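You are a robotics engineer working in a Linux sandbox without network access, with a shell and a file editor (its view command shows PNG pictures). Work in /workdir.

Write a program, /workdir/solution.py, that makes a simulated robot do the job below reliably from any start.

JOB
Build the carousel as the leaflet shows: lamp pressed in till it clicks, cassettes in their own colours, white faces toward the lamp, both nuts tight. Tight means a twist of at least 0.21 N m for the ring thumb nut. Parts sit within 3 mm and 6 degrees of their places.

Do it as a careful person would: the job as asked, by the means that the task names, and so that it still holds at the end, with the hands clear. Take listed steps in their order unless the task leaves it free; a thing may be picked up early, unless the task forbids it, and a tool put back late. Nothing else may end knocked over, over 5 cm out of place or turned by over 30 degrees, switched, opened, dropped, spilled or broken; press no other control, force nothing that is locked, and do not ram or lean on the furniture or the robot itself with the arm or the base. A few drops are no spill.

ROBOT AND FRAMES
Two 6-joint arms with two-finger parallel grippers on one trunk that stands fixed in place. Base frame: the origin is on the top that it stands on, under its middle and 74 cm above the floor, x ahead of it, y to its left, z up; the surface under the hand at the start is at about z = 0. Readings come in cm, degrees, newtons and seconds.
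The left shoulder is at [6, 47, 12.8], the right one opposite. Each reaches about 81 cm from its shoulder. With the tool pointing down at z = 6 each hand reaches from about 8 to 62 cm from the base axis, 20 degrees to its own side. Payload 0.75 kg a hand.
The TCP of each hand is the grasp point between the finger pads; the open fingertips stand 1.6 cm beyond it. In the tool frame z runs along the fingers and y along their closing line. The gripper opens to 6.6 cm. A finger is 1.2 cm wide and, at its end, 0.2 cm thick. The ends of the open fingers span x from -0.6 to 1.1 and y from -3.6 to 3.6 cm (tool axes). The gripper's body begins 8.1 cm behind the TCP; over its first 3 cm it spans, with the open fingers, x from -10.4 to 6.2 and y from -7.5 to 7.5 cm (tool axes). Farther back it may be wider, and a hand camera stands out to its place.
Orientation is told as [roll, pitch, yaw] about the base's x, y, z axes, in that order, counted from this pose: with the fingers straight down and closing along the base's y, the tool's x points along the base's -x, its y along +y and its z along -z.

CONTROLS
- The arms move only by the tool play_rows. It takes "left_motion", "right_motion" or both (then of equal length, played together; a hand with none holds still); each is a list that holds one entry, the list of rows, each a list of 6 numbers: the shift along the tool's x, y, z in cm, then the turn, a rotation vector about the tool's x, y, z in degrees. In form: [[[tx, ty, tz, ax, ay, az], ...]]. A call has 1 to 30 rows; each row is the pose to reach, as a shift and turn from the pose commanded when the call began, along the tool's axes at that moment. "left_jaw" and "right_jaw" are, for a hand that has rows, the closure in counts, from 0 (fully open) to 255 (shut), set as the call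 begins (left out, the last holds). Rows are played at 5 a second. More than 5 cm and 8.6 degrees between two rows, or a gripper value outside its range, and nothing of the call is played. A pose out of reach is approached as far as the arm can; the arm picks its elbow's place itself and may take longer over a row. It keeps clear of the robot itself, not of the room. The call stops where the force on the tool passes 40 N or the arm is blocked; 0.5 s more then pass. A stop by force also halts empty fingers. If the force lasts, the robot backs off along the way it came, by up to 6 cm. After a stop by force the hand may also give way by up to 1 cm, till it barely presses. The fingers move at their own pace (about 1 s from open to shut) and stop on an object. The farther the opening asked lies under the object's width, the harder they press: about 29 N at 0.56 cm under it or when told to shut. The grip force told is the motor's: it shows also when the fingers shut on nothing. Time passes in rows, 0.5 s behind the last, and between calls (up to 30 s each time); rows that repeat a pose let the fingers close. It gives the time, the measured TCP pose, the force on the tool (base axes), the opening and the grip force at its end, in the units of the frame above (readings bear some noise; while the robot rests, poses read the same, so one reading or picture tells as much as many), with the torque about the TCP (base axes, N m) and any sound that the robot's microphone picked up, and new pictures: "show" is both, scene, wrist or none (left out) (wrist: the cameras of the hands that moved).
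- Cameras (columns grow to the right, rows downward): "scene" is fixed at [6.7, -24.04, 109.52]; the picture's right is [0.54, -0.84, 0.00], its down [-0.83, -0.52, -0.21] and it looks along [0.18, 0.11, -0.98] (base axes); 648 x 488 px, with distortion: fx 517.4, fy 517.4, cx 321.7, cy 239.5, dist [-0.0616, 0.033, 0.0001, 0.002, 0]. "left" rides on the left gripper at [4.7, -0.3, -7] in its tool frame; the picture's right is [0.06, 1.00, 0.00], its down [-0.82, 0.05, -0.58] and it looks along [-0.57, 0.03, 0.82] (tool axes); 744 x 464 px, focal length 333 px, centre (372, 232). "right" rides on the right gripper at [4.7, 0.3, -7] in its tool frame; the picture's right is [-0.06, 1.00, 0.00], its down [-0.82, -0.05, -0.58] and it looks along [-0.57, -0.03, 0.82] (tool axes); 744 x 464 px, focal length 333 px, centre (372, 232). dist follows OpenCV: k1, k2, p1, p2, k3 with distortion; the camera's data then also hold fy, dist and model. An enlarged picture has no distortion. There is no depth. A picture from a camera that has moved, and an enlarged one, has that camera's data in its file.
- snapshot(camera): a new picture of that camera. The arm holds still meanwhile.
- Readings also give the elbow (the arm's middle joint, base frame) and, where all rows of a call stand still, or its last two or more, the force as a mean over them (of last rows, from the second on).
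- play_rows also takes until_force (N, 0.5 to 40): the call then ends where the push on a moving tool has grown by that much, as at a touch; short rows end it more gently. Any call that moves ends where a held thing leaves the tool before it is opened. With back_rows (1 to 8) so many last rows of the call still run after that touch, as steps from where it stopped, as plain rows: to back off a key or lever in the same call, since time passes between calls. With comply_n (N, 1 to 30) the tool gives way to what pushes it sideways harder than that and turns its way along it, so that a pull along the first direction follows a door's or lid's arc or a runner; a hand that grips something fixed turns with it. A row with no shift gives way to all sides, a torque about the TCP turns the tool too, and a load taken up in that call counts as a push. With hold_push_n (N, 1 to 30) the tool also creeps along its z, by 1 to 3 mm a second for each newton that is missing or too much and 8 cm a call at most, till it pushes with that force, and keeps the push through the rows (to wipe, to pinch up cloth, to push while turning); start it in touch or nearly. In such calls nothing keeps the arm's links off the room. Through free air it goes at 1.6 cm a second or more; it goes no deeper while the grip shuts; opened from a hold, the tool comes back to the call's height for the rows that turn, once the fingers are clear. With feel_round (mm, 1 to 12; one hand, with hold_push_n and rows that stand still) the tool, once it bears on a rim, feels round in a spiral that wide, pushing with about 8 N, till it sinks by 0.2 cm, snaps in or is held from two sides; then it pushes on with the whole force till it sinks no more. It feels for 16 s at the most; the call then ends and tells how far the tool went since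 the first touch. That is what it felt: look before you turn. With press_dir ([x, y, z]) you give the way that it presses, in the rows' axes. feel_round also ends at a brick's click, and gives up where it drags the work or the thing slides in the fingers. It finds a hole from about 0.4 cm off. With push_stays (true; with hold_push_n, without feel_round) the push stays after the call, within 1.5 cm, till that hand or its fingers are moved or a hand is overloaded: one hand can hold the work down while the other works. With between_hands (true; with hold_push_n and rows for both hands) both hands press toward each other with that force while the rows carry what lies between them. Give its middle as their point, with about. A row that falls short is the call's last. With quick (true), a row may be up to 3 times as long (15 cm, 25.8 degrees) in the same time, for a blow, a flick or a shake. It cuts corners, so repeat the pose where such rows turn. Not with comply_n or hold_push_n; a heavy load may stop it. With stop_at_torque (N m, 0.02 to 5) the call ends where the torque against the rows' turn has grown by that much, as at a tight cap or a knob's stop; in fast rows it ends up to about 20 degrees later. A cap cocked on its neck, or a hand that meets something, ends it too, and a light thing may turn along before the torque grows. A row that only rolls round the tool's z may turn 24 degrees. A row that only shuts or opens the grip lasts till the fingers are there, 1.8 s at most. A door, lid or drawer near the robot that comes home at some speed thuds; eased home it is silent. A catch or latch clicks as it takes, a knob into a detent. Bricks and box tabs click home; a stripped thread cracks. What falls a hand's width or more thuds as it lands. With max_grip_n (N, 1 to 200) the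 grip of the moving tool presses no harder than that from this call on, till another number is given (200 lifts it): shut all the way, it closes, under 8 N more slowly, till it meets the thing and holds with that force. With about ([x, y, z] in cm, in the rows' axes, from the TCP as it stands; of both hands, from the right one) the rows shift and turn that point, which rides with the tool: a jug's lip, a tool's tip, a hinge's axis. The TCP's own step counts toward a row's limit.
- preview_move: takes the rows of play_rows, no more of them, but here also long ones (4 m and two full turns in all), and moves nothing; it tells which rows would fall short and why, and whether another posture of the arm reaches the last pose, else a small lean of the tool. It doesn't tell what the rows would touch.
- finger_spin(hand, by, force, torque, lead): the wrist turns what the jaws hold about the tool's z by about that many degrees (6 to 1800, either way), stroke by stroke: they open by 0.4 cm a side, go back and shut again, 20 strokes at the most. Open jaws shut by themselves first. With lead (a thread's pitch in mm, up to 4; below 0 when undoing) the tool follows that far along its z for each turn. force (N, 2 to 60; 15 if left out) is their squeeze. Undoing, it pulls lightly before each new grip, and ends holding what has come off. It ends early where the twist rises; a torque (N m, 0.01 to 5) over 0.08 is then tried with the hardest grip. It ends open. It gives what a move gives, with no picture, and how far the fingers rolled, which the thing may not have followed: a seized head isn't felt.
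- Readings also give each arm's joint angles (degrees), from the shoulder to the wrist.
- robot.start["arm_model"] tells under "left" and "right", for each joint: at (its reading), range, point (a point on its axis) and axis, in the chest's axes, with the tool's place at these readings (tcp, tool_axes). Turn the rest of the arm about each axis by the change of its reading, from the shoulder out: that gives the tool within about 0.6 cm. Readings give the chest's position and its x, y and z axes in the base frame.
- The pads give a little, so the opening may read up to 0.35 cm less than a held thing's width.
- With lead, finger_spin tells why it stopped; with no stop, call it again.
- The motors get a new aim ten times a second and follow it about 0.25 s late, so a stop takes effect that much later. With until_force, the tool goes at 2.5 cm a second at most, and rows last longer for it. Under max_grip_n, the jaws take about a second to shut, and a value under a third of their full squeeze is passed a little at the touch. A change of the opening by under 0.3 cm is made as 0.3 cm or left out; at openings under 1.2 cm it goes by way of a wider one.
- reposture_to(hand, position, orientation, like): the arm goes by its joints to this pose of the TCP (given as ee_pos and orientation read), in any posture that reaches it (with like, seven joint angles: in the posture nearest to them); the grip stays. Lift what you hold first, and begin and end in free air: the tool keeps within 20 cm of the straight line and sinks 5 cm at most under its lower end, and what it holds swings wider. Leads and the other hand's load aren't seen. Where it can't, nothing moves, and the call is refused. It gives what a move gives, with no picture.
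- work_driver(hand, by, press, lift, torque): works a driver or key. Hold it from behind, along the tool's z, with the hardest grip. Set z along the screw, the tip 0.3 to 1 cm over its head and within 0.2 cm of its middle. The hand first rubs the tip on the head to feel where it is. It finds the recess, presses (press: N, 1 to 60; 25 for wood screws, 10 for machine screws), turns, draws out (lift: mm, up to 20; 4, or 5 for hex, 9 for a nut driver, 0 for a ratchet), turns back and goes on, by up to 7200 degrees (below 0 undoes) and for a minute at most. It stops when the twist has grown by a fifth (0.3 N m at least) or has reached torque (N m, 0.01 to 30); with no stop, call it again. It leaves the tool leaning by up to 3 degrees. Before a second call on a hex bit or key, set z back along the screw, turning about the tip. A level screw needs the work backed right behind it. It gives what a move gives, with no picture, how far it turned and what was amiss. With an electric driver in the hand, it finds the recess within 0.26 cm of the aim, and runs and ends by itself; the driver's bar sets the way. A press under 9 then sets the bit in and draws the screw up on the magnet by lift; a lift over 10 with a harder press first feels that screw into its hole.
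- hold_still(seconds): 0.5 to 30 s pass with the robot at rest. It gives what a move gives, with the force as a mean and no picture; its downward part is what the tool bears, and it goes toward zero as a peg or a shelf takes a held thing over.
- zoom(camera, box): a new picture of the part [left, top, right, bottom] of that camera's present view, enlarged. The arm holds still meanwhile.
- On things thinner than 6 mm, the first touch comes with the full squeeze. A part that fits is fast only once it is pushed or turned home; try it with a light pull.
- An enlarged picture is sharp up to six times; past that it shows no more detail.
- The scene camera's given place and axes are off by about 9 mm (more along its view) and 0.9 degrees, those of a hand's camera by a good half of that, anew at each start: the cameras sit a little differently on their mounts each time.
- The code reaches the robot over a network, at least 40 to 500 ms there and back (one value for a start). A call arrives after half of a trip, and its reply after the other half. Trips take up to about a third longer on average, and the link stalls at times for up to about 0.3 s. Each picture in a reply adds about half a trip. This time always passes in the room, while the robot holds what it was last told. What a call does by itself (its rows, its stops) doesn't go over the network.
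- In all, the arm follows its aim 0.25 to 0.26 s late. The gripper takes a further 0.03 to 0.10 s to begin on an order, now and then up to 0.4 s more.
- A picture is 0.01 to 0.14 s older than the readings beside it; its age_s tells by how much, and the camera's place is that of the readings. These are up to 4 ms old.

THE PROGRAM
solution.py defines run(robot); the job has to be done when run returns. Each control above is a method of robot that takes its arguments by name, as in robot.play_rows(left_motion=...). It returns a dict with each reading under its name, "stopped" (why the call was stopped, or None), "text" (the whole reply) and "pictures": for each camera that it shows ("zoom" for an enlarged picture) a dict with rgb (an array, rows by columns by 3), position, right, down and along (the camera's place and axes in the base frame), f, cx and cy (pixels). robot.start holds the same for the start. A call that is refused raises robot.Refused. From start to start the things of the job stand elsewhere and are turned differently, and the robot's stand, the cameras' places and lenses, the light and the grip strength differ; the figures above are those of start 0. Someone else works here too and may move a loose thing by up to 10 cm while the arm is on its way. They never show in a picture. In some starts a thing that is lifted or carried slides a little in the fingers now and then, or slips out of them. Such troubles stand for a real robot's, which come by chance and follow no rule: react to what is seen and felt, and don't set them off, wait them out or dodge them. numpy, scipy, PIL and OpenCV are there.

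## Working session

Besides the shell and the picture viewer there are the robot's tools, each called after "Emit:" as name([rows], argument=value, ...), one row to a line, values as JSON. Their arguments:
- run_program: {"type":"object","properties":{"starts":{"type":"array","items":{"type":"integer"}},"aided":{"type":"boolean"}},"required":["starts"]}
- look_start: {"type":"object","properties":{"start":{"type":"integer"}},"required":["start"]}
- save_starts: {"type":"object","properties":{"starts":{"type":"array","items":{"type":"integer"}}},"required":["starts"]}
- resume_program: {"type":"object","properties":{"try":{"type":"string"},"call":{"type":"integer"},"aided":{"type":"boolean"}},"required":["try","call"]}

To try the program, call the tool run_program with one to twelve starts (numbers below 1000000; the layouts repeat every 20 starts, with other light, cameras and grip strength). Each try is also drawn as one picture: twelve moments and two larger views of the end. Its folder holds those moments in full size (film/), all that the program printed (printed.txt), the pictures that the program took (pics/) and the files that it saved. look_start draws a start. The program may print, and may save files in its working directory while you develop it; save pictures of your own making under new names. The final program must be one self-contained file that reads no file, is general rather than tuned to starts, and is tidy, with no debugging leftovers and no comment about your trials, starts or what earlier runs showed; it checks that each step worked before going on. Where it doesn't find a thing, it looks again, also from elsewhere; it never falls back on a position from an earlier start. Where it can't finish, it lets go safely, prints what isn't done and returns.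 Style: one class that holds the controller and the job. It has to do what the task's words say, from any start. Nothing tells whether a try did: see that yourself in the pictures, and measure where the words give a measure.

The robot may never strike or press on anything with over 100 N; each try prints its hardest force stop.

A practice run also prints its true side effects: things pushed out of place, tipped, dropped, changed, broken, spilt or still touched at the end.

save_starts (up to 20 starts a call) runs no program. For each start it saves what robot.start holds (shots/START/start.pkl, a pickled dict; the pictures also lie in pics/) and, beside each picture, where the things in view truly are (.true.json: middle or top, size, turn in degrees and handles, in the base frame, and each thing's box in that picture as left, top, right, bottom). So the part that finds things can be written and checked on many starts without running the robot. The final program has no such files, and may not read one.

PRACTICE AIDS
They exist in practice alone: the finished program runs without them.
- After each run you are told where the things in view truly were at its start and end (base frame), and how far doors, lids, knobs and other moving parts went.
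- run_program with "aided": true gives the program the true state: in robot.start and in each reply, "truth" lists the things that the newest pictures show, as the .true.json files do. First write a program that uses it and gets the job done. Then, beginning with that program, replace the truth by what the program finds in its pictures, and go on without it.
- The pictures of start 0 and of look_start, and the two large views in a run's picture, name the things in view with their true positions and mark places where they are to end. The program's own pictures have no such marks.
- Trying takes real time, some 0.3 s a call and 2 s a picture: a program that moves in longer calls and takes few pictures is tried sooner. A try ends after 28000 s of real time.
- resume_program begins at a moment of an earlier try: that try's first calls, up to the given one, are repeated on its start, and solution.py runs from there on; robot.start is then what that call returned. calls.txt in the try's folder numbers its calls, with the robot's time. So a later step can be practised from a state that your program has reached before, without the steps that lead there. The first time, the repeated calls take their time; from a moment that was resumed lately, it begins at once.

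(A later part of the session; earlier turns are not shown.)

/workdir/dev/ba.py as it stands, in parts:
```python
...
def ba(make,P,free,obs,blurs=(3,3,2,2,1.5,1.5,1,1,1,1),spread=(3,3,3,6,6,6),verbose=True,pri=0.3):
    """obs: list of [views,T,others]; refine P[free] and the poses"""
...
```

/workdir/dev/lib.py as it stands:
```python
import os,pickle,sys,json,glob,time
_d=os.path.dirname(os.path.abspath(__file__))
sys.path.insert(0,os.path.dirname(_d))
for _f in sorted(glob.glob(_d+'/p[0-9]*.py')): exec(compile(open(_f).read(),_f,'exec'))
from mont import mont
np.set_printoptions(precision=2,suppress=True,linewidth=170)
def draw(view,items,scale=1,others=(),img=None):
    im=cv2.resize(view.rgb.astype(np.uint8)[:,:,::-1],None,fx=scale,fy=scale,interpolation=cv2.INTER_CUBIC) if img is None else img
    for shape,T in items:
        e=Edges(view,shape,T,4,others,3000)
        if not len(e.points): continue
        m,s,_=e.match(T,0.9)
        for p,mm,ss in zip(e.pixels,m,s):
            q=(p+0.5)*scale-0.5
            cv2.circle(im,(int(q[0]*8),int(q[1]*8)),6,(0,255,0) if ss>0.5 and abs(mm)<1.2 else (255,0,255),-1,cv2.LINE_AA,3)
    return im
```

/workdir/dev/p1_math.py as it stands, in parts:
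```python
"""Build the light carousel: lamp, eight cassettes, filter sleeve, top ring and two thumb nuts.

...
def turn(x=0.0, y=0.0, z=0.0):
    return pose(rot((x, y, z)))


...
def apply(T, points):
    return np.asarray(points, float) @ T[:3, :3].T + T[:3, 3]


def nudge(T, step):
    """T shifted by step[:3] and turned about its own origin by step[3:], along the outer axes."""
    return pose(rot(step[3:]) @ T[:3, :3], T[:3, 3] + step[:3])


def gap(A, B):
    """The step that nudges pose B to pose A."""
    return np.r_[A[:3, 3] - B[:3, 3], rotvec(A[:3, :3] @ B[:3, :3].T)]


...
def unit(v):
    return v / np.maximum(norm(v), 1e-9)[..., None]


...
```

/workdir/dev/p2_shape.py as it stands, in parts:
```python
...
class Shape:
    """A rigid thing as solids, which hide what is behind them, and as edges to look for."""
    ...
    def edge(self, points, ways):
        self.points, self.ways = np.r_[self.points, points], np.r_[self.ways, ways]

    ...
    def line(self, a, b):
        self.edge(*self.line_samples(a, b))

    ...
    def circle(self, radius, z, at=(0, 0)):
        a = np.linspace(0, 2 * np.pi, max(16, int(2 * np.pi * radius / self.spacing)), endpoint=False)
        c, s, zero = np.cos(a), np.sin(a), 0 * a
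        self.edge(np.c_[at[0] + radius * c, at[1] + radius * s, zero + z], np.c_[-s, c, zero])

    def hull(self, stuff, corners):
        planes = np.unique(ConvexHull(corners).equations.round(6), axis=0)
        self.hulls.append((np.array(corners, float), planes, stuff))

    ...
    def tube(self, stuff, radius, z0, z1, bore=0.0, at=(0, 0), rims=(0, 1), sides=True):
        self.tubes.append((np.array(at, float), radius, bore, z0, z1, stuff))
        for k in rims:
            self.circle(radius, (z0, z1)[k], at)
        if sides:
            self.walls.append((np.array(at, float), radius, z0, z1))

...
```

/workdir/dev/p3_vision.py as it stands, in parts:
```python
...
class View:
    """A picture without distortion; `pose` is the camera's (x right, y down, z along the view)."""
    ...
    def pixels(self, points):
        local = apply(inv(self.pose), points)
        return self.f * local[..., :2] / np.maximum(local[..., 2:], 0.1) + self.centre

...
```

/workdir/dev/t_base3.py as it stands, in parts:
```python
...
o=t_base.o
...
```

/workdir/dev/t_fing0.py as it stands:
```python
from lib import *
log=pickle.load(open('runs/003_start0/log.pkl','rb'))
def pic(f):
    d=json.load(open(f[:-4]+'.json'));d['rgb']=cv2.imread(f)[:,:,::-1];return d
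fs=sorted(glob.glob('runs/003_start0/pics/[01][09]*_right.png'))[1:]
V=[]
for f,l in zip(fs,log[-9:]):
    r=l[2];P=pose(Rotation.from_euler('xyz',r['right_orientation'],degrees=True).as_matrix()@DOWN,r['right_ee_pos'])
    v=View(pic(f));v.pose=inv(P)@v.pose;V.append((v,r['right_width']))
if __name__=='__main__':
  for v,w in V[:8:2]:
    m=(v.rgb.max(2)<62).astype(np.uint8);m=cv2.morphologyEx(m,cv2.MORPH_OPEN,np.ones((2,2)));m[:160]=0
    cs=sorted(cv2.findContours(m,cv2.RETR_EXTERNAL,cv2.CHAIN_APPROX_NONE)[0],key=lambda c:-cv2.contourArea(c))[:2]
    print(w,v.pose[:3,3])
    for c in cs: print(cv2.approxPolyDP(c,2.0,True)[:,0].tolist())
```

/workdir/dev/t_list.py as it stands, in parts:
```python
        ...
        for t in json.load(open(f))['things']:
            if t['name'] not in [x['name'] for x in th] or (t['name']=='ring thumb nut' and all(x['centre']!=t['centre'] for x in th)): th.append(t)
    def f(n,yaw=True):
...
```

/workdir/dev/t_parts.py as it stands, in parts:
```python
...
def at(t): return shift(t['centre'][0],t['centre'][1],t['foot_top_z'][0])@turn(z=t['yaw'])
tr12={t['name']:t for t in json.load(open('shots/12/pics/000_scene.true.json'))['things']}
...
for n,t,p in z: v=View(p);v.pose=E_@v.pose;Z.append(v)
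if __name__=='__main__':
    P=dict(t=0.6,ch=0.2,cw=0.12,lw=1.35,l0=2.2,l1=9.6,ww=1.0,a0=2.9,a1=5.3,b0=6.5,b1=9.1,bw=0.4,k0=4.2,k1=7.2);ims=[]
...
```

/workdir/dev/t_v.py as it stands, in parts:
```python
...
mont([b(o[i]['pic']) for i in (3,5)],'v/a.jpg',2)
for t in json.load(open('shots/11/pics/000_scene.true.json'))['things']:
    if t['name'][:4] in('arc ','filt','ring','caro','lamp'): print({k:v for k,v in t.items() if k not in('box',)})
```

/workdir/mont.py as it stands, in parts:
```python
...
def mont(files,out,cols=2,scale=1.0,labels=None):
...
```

View /workdir/v/a.jpg

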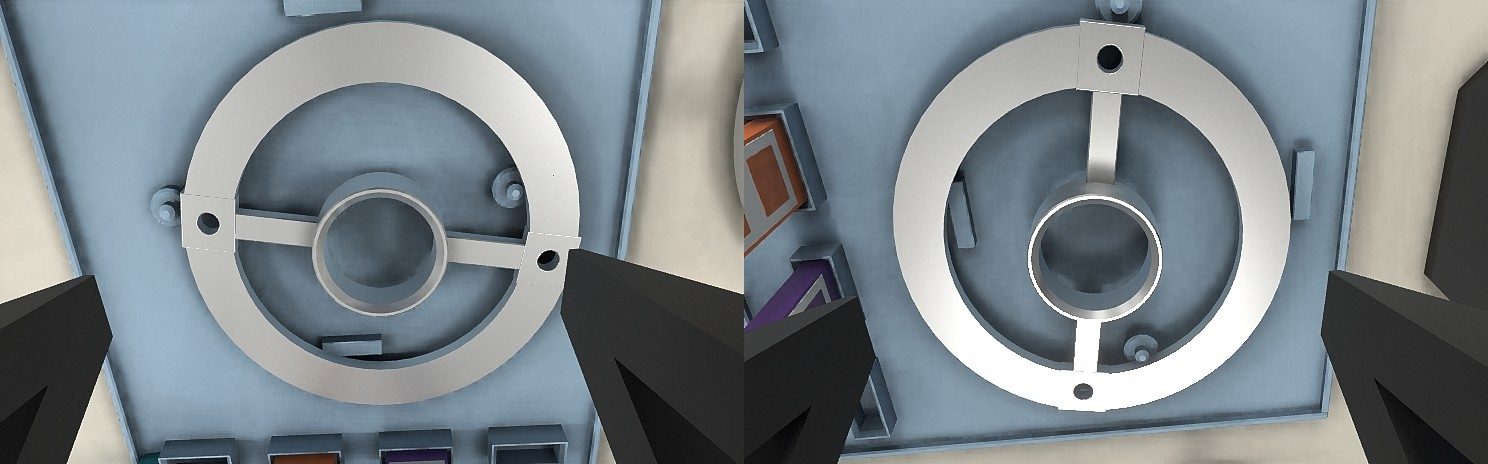

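```bash
cd /workdir; rm -f v/a.jpg; cat > dev/t_parts2.py <<'E'
from t_parts import *
tr11={t['name']:t for t in json.load(open('shots/11/pics/000_scene.true.json'))['things']}
def ring(P):
    s=Shape(0.3017)
    s.tube('grey',P['ro'],0,P['t'],bore=P['ri'],sides=False);s.circle(P['ri'],0);s.circle(P['ri'],P['t'])
    s.tube('grey',P['ho'],P['h0'],2.4,bore=P['hi'],rims=(0,1));s.circle(P['hi'],P['h0']);s.circle(P['hi'],P['hz']);s.circle(P['hc'],2.4)
    for k in(-1,1):
        F=turn(z=90+90*k);s.box('grey',(2.8,-P['sw'],P['s0']),(6.3,P['sw'],P['s1']),F,False)
        for y in(-1,1):
            for zz in(P['s0'],P['s1']): s.line(*apply(F,[[2.9,y*P['sw'],zz],[6.2,y*P['sw'],zz]]))
        s.circle(P['hole'],P['t'],(7.6*k,0));s.line(*apply(F,[[P['pad'],-1.1,P['t']],[P['pad'],1.1,P['t']]]))
    return s
def sleeve(P):
    s=Shape(0.2017)
    s.tube('black',P['r'],P['c0'],P['a'],bore=P['ri']);s.tube('black',P['r'],P['b'],P['c1'],bore=P['ri'])
    s.circle(P['ri'],11.2);s.circle(P['rc'],11.2)
    s.tube('amber',P['g'],P['a'],P['b'],bore=1.9,rims=())
    return s
def nut(P):
    s=Shape(0.1517);a=np.radians(np.arange(60)*6.0+3);r=P['r']+P['e']*np.cos(5*a)+P['e2']*np.cos(10*a)
    for dr,zz in((0,P['z0']),(0,P['z1']),(P['ch'],P['z2'])):
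        p=np.c_[(r-dr)*np.cos(a),(r-dr)*np.sin(a),0*a+zz];s.edge(p,unit(np.roll(p,-1,0)-np.roll(p,1,0)))
    for k in range(5):
        q=np.r_[np.c_[r*np.cos(a),r*np.sin(a)][(np.arange(-4,4)+12*k)%60],[[0,0]]]
        s.hull('white',np.r_[np.c_[q,np.full(9,P['z0'])],np.c_[q,np.full(9,P['z1'])]])
    s.tube('white',P['r']-P['e'],P['z0'],P['z2'],rims=(),sides=False)
    s.tube('brass',P['br'],P['z2']-.1,1.7,bore=P['bi'],rims=(1,),sides=False);s.circle(P['bi'],1.7)
    s.tube('brass',P['fr'],0,P['fz'])
    return s
def lamp(P):
    s=Shape(0.2017)
    s.tube('brass',P['br'],P['t1'],10.2,rims=(0,1));s.tube('white',P['r'],P['t0'],P['t1c']);s.tube('white',P['rc'],P['t0'],P['t1'],rims=(1,),sides=False)
    s.tube('white',P['r2'],1.5,P['b1'],rims=(1,));s.circle(P['r2c'],P['b1c'])
    return s
ims=[]
def multi(make,P,free,views,T,spread,blurs,reach=25,sc=1):
    obs=[]
    for v in views:
        Ts=[fit([v],make(P),nudge(T,np.r_[dx,dy,0,0,0,0]),spread,reach) for dx in(-.7,0,.7) for dy in(-.7,0,.7)];obs.append([[v],max(Ts,key=lambda r:r[1])[0],(),spread])
    P=ba(make,P,free,obs,blurs=blurs);print([gap(ob[1],T) for ob in obs]);return P,obs
if __name__=='__main__':
  w=sys.argv[1]
  if 'r' in w:
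    P=dict(ro=8.7,ri=6.3,t=0.8,ho=2.75,hi=2.35,hc=2.55,h0=0,hz=2.2,sw=.55,s0=0.1,s1=.7,hole=.52,pad=8.8)
    P,obs=multi(ring,P,[k for k in P if k!='ro'],[View(o[i]['pic']) for i in(3,5,7,2,4,6)],at(tr11['carousel top ring']),(2,2,2,3,3,3),(3,3,3,2,2,2,1.5,1.5,1,1,1,1))
    ims+=[draw(ob[0][0],[(ring(P),ob[1])]) for ob in obs[1:2]]
    P,obs=multi(ring,P,['t','h0','s0','s1','hz'],[Z[4]],at(tr12['carousel top ring']),(1,1,1,5,5,3),(3,3,3,2,2,2,1.5,1.5,1,1,1,1))
    ims+=[draw(ob[0][0],[(ring(P),ob[1])]) for ob in obs]
  if 's' in w:
    P=dict(r=2.3,c0=0.1,a=1.1,b=10.1,c1=11.05,ri=1.9,rc=2.15,g=2.2)
    P,obs=multi(sleeve,P,[k for k in P if k!='r'],[Z[3],Z[5]],at(tr12['filter sleeve']),(.5,.5,.2,.3,.3,.01),(6,6,4,4,3,3,2,2,1.5,1,1))
    ims+=[draw(ob[0][0],[(sleeve(P),ob[1])]) for ob in obs[1:]]
  if 'n' in w:
    P=dict(r=1.43,e=.17,e2=0,z0=.5,z1=1.5,z2=1.65,ch=.12,br=.6,bi=.4,fr=1.05,fz=.3)
    ts=[t for n,t,p in z if n=='ring thumb nut']
    for k in(0,1):
      best=max((fit([Z[6+k]],nut(P),at(ts[k])@turn(z=a),(.5,.5,.2,.3,.3,10),25) for a in range(0,72,12)),key=lambda r:r[1]);print(best[1],gap(best[0],at(ts[k])))
      P,obs=multi(nut,P,list(P),[Z[6+k]],best[0],(.5,.5,.2,.3,.3,10),(4,4,3,3,2,2,1.5,1,1))
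    ims+=[draw(ob[0][0],[(nut(P),ob[1])]) for ob in obs]
  if 'l' in w:
    P=dict(br=.45,t1=9.9,t1c=9.75,t0=7.9,r=.95,rc=.8,r2=.95,b1=2.7,r2c=.8,b1c=2.85)
    P,obs=multi(lamp,P,[k for k in P if k!='r'],[View(o[i]['pic']) for i in(45,47,49)],at(tr11['arc lamp']),(1.5,1.5,.7,2,2,.01),(5,5,4,4,3,3,2,2,1.5,1,1))
    ims+=[draw(ob[0][0],[(lamp(P),ob[1])]) for ob in obs[1:]]
  mont(ims,'v/a.jpg',2)
E
python3 dev/t_parts2.py rsnl
```

```text
[-2.23  0.55  1.82 -0.04 -0.7  -0.74] 0.7212398893564707
q 0.82 ri=6.580(0.002) t=0.781(0.008) ho=2.857(0.003) hi=2.466(0.007) hc=2.719(0.003) h0=0.052(0.023) hz=1.934(0.025) sw=0.571(0.004) s0=-0.045(0.023) s1=0.763(0.014) hole=0.477(0.004) pad=8.790(0.007)
[array([ 0.67,  0.3 , -0.1 ,  1.42, -1.19,  0.48]), array([ 1.03,  0.87, -0.05,  1.76, -1.31,  0.42]), array([ 0.12,  1.23, -0.25,  1.87, -0.57,  0.38]), array([ 0.66,  0.31, -0.1 ,  1.46, -1.2 ,  0.51]), array([ 1.03,  0.85, -0.02,  1.62, -1.36,  0.4 ]), array([ 0.12,  1.22, -0.26,  1.94, -0.49,  0.45])]
q 0.49 t=0.807(0.005) h0=0.032(0.012) s0=0.035(0.014) s1=0.783(0.010) hz=2.074(0.011)
[array([-0.23,  0.38,  0.55,  2.62,  0.  , -0.35])]
q 0.65 c0=-0.054(0.020) a=1.082(0.017) b=10.201(0.006) c1=11.191(0.006) ri=1.896(0.009) rc=2.312(0.008) g=2.188(0.004)
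[array([ 0.54, -0.42, -0.29, -0.17, -0.25,  0.  ]), array([ 0.47, -0.36, -0.25, -0.23, -0.38,  0.  ])]
0.581736936570687 [ 0.41 -0.18 -0.09  1.35  0.18 -0.18]
q 0.68 r=1.425(0.008) e=0.164(0.004) e2=-0.000(0.004) z0=0.533(0.010) z1=1.503(0.008) z2=1.652(0.007) ch=0.147(0.006) br=0.565(0.008) bi=0.346(0.013) fr=1.029(0.014) fz=0.338(0.013)
[array([-0.69,  0.42,  0.5 ,  1.08, -0.33,  0.77])]
0.6717672678650782 [-0.11  0.1   0.22 -0.09 -0.08 -0.39]
q 0.69 r=1.421(0.008) e=0.160(0.004) e2=-0.002(0.003) z0=0.521(0.010) z1=1.493(0.007) z2=1.624(0.007) ch=0.163(0.006) br=0.515(0.008) bi=0.354(0.011) fr=1.063(0.018) fz=0.190(0.016)
[array([-0.33,  0.22,  0.27, -0.38, -0.53, -0.01])]
q 0.4 br=0.593(0.038) t1=9.942(0.093) t1c=9.931(0.093) t0=7.684(0.093) rc=0.962(0.009) r2=0.956(0.008) b1=2.789(0.110) r2c=0.943(0.008) b1c=2.790(0.110)
[array([-0.25, -2.88, -4.12,  2.78,  3.95,  0.02]), array([ 0.5 , -3.  , -0.74, -6.16, -0.3 , -0.07]), array([ 0.45, -2.27,  0.23, -7.61, -0.69, -0.07])]
```

View /workdir/v/a.jpg

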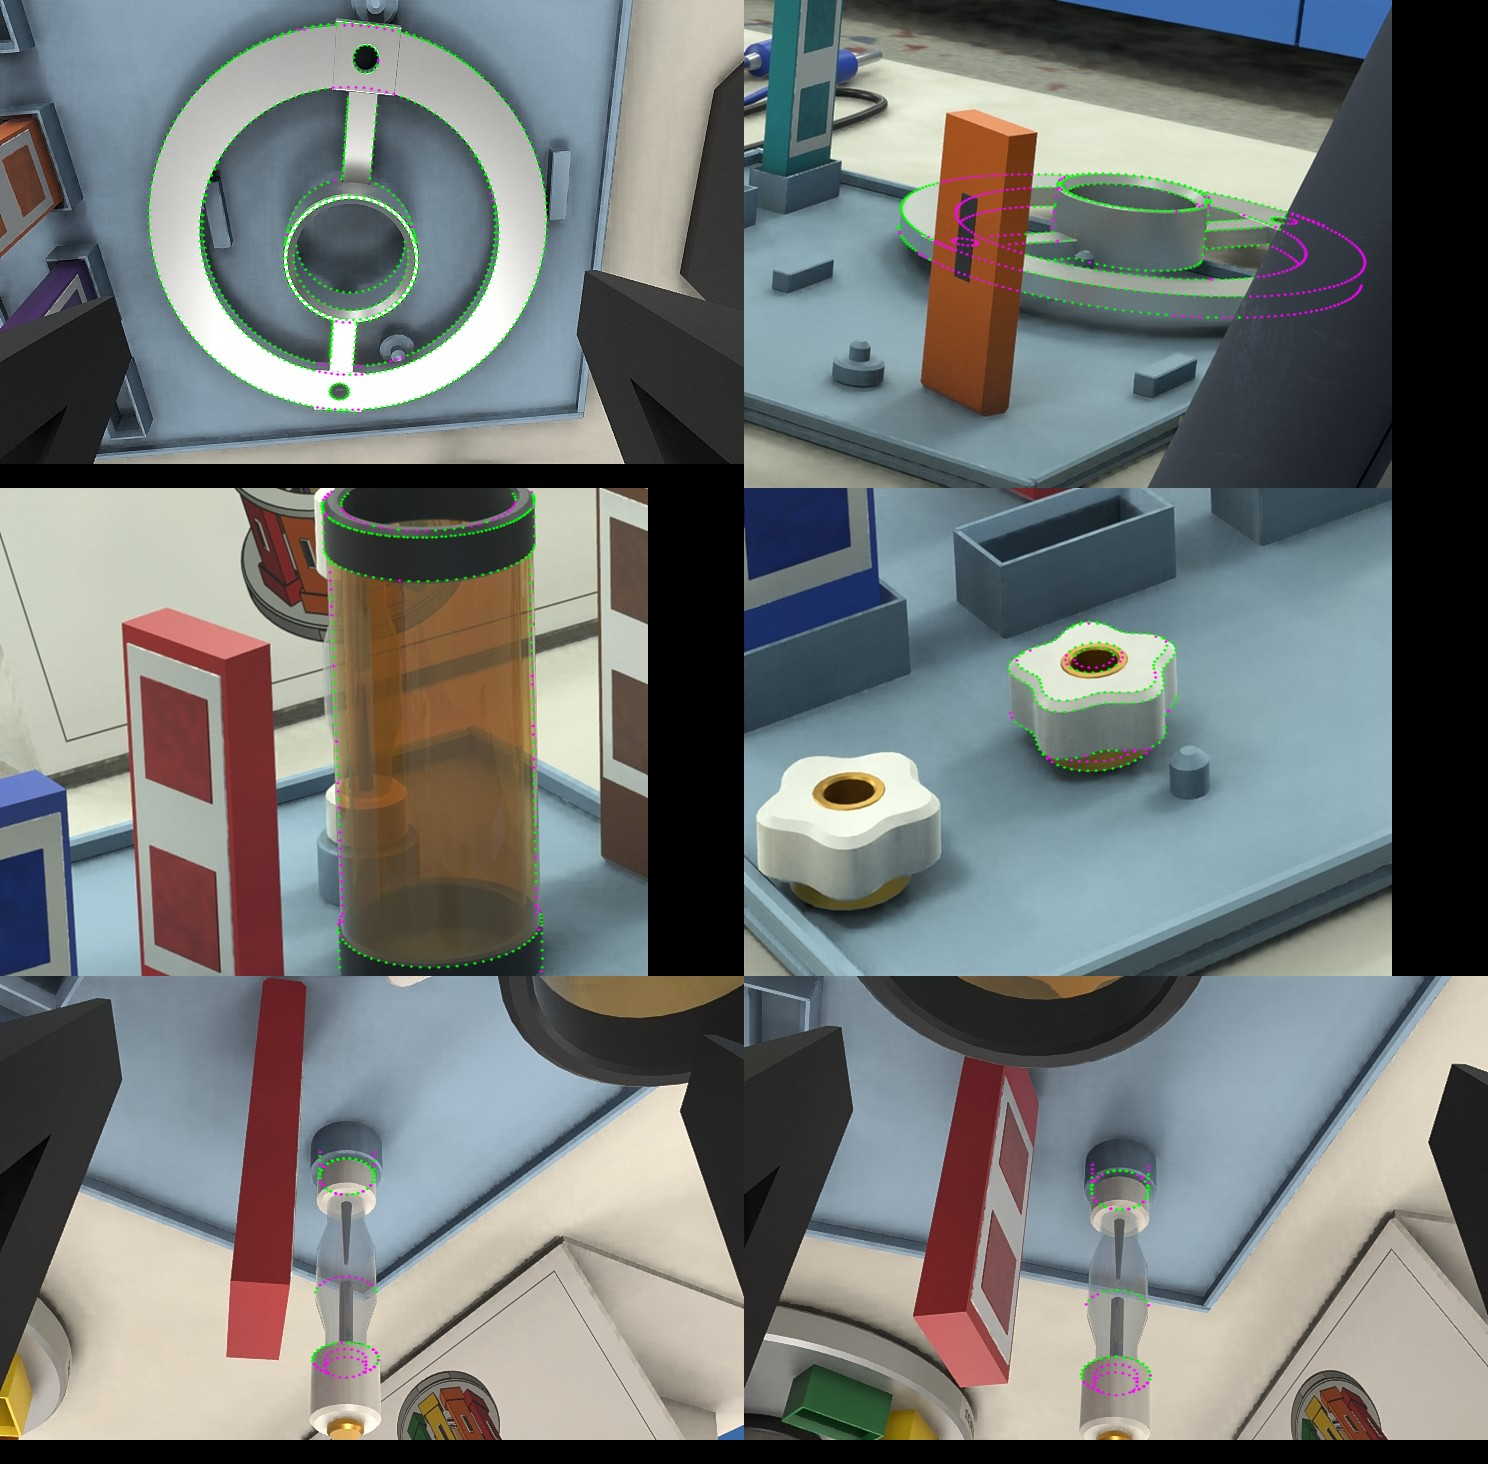

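```bash
cd /workdir
cat dev/t_fing1.py | cut -c1-260; ls runs/003_start0/pics | head -30; python3 -c "
import pickle;s=pickle.load(open('shots/0/start.pkl','rb'));print(s['arm_model']['right']); print([k for k in s])"
```

```text
from lib import *
from t_fing0 import V
from scipy.optimize import least_squares
names='xa ya za xb yb zb xc yc zc x1 y1 x2 y2'.split()
def verts(P,w,k):
    f=lambda x,y,z:np.array([x,k*(y+w/2),z])
    return f(P['xa'],P['ya'],P['za']),f(P['xb'],P['yb'],P['zb']),f(P['xa'],P['yc'],P['za']),f(P['x1'],P['y1'],-3.5),f(P['x2'],P['y2'],-1.5)
def segs(P,w):
    out=[]
    for k in(-1,1):
        a,b,c,d,e=verts(P,w,k);out+=[(a,b),(b,d),(c,e)]
    return out
def edgepts(v,a,b,reach,sgn=None):
    n=max(3,int(norm(a-b)/3));t=(np.arange(n)+1)/(n+1);p=a+t[:,None]*(b-a);nn=unit(b-a)[::-1]*[-1,1]
    p=p[v.shows(p,3)];s=np.arange(-reach,reach+1)
    if len(p)==0: return p
    g=np.sqrt(sample(v.rgb,p[:,None]+s[:,None]*nn).max(2)+8);d=np.abs(g[:,2:]-g[:,:-2]);i=np.clip(d.argmax(1),1,d.shape[1]-2);r=np.arange(len(p))
    off=s[i+1]+(d[r,i+1]-d[r,i-1])/np.maximum(4*d[r,i]-2*(d[r,i-1]+d[r,i+1]),1e-6)
    ok=(d[r,i]>2.5)&(abs(off)<reach);return (p+off[:,None]*nn)[ok]
def solve(P,data,T,free,reaches):
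    for reach in reaches:
        pts=[[edgepts(v,*v.pixels(apply(T,np.array(sg))),reach) for sg in segs(P,w)] for v,w in data]
        def f(x):
            Q={**P,**dict(zip(free,x[6:]))};TT=nudge(T,x[:6]);r=[]
            for (v,w),pp in zip(data,pts):
                for sg,p in zip(segs(Q,w),pp):
                    a,b=v.pixels(apply(TT,np.array(sg)));r.append((p-a)@(unit(b-a)[::-1]*[-1,1]))
            g=gap(TT,np.eye(4))
            return np.r_[np.concatenate(r),g/([0.003,1,0.003,1,0.01,1] if free else [1,1,1,1,1,1]),[(Q[k]-P0[k])/1.0 for k in free]]
        r=least_squares(f,np.r_[np.zeros(6),[P[k] for k in free]],loss='soft_l1',f_scale=0.5)
        P={**P,**dict(zip(free,r.x[6:]))};T=nudge(T,r.x[:6])
    return P,T,np.median(abs(r.fun))
P0=dict(xa=0.6,ya=0.0,za=1.6,xb=-0.6,yb=0.0,zb=1.6,xc=0.6,yc=0.2,zc=1.6,x1=-2.3,y1=0.5,x2=1.3,y2=1.9)
if __name__=='__main__':
    data=[(v,w) for v,w in V[:6]]
    for v,w in data: v.pose=V[2][0].pose
    # start from clicked corners
    cl=[(0,[254,178],[492,163],[261.5,208],[486.5,195],[247,177.5],[498,163]),(2,[312,175],[431,167],[317,206],[431,201],[304,175],[437,167]),(4,[342,173],[401,169],[345,205],[400,202],[334,173],[407,168])]
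    def f(x):
        P={**P0,**dict(zip(names[:9],x[1:]))};r=[]
        for i,*c in cl:
            v,w=V[i];L=verts(P,w,-1);R=verts(P,w,1)
            r+=list((v.pixels(np.array([L[0],R[0],L[1],R[1],L[2],R[2]])+[0,x[0],0])-c).ravel())
        return np.r_[r,(x[1:]-[P0[k] for k in names[:9]])*3]
    r=least_squares(f,[0]+[P0[k] for k in names[:9]],loss='soft_l1');print(r.x,abs(r.fun).max())
    P={**P0,**dict(zip(names[:9],r.x[1:]))}
    P0.update(P);P,T,e=solve(P,data,shift(y=r.x[0]),[n for n in names if n not in('xc','zc','yc')],(25,15,8,5,3,3));print({k:round(float(x),3) for k,x in P.items()},gap(T,np.eye(4)),e)
    G=[]
    for s in range(20):
        st=pickle.load(open(f'shots/{s}/start.pkl','rb'))
        for h in('left','right'):
            v=View(st['pictures'][h]);v.pose=inv(pose(Rotation.from_euler('xyz',st[h+'_orientation'],degrees=True).as_matrix()@DOWN,st[h+'_ee_pos']))@v.pose
            _,T,e=solve(P,[(v,6.61)],np.eye(4),[],(30,20,12,6,3,3));G.append(np.r_[gap(T,np.eye(4)),e])
    G=np.array(G);ok=(G[:,6]<0.3)&(abs(G[:,3:6]).max(1)<2);print(ok.sum(),'mean',G[ok].mean(0),'sd',G[ok].std(0));print(G[0::2][ok[0::2]].mean(0),G[1::2][ok[1::2]].mean(0))
000_left.json
000_left.png
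000_right.json
000_right.png
000_scene.json
000_scene.png
098_right.json
098_right.png
099_right.json
099_right.png
100_right.json
100_right.png
102_right.json
102_right.png
103_right.json
103_right.png
104_right.json
104_right.png
105_right.json
105_right.png
107_right.json
107_right.png
108_right.json
108_right.png
{'at': [50.54, 10.44, 0.0, 68.86, -0.06, 101.46, 50.46], 'range': [[-175.0, 175.0], [-104.0, 70.0], [0.0, 0.0], [2.0, 178.0], [-175.0, 175.0], [-105.0, 126.0], [-175.0, 175.0]], 'point': [[6.0, -47.0, -4.8], [6.0, -47.0, 0.0], [6.0, -47.0, 0.0], [13.18, -38.28, 28.43], [25.67, -23.11, 32.14], [31.91, -15.52, 33.99], [31.83, -15.63, 23.52]], 'axis': [[0.0, 0.0, 1.0], [-0.7721, 0.6355, 0.0], [0.0, 0.0, 0.0], [-0.7721, 0.6355, 0.0], [0.6244, 0.7587, 0.1856], [-0.772, 0.6356, -0.001], [-0.0077, -0.0109, -0.9999]], 'slides': [False, False, False, False, False, False, False], 'tcp': [31.76, -15.74, 14.02], 'tool_axes': [[-1.0, -0.0005, 0.0069], [-0.0005, 0.9999, -0.0109], [-0.0069, -0.0109, -0.9999]]}
['stopped', 'text', 'clock', 'left_ee_pos', 'left_orientation', 'left_ft_force', 'left_torque', 'left_width', 'left_gripper_force', 'left_joint angles', 'left_elbow', 'right_ee_pos', 'right_orientation', 'right_ft_force', 'right_torque', 'right_width', 'right_gripper_force', 'right_joint angles', 'right_elbow', 'chest position', 'chest axes', 'pictures', 'arm_model']
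```

```bash
cd /workdir; rm -f v/a.jpg; cat > dev/t_v.py <<'E'
from t_fing0 import *
ims=[]
for i in (0,2,4,5):
    v,w=V[i];v.pose=V[2][0].pose;im=np.clip(v.rgb[:,:,::-1]**.6*9,0,255).astype(np.uint8).copy();print(w)
    for k in(-1,1):
        for pts in([(.8,0,1.62),(-.18,0,1.62),(.8,.22,1.62),(-.18,.22,1.62),(-2.4,.6,-4.5),(1.46,1.54,-1.5),(2.1,2.8,-4.5),(2.1,.6,-4.5)],):
            p=v.pixels(np.array([[x,k*(y+w/2)-.1,z] for x,y,z in pts]));cv2.polylines(im,[cv2.convexHull(p.astype(np.int32))],True,(0,255,0),1)
    ims.append(im)
mont(ims,'v/a.jpg',2,.8)
E
python3 dev/t_v.py
```

```text
6.61
3.3
1.6
0.81
```

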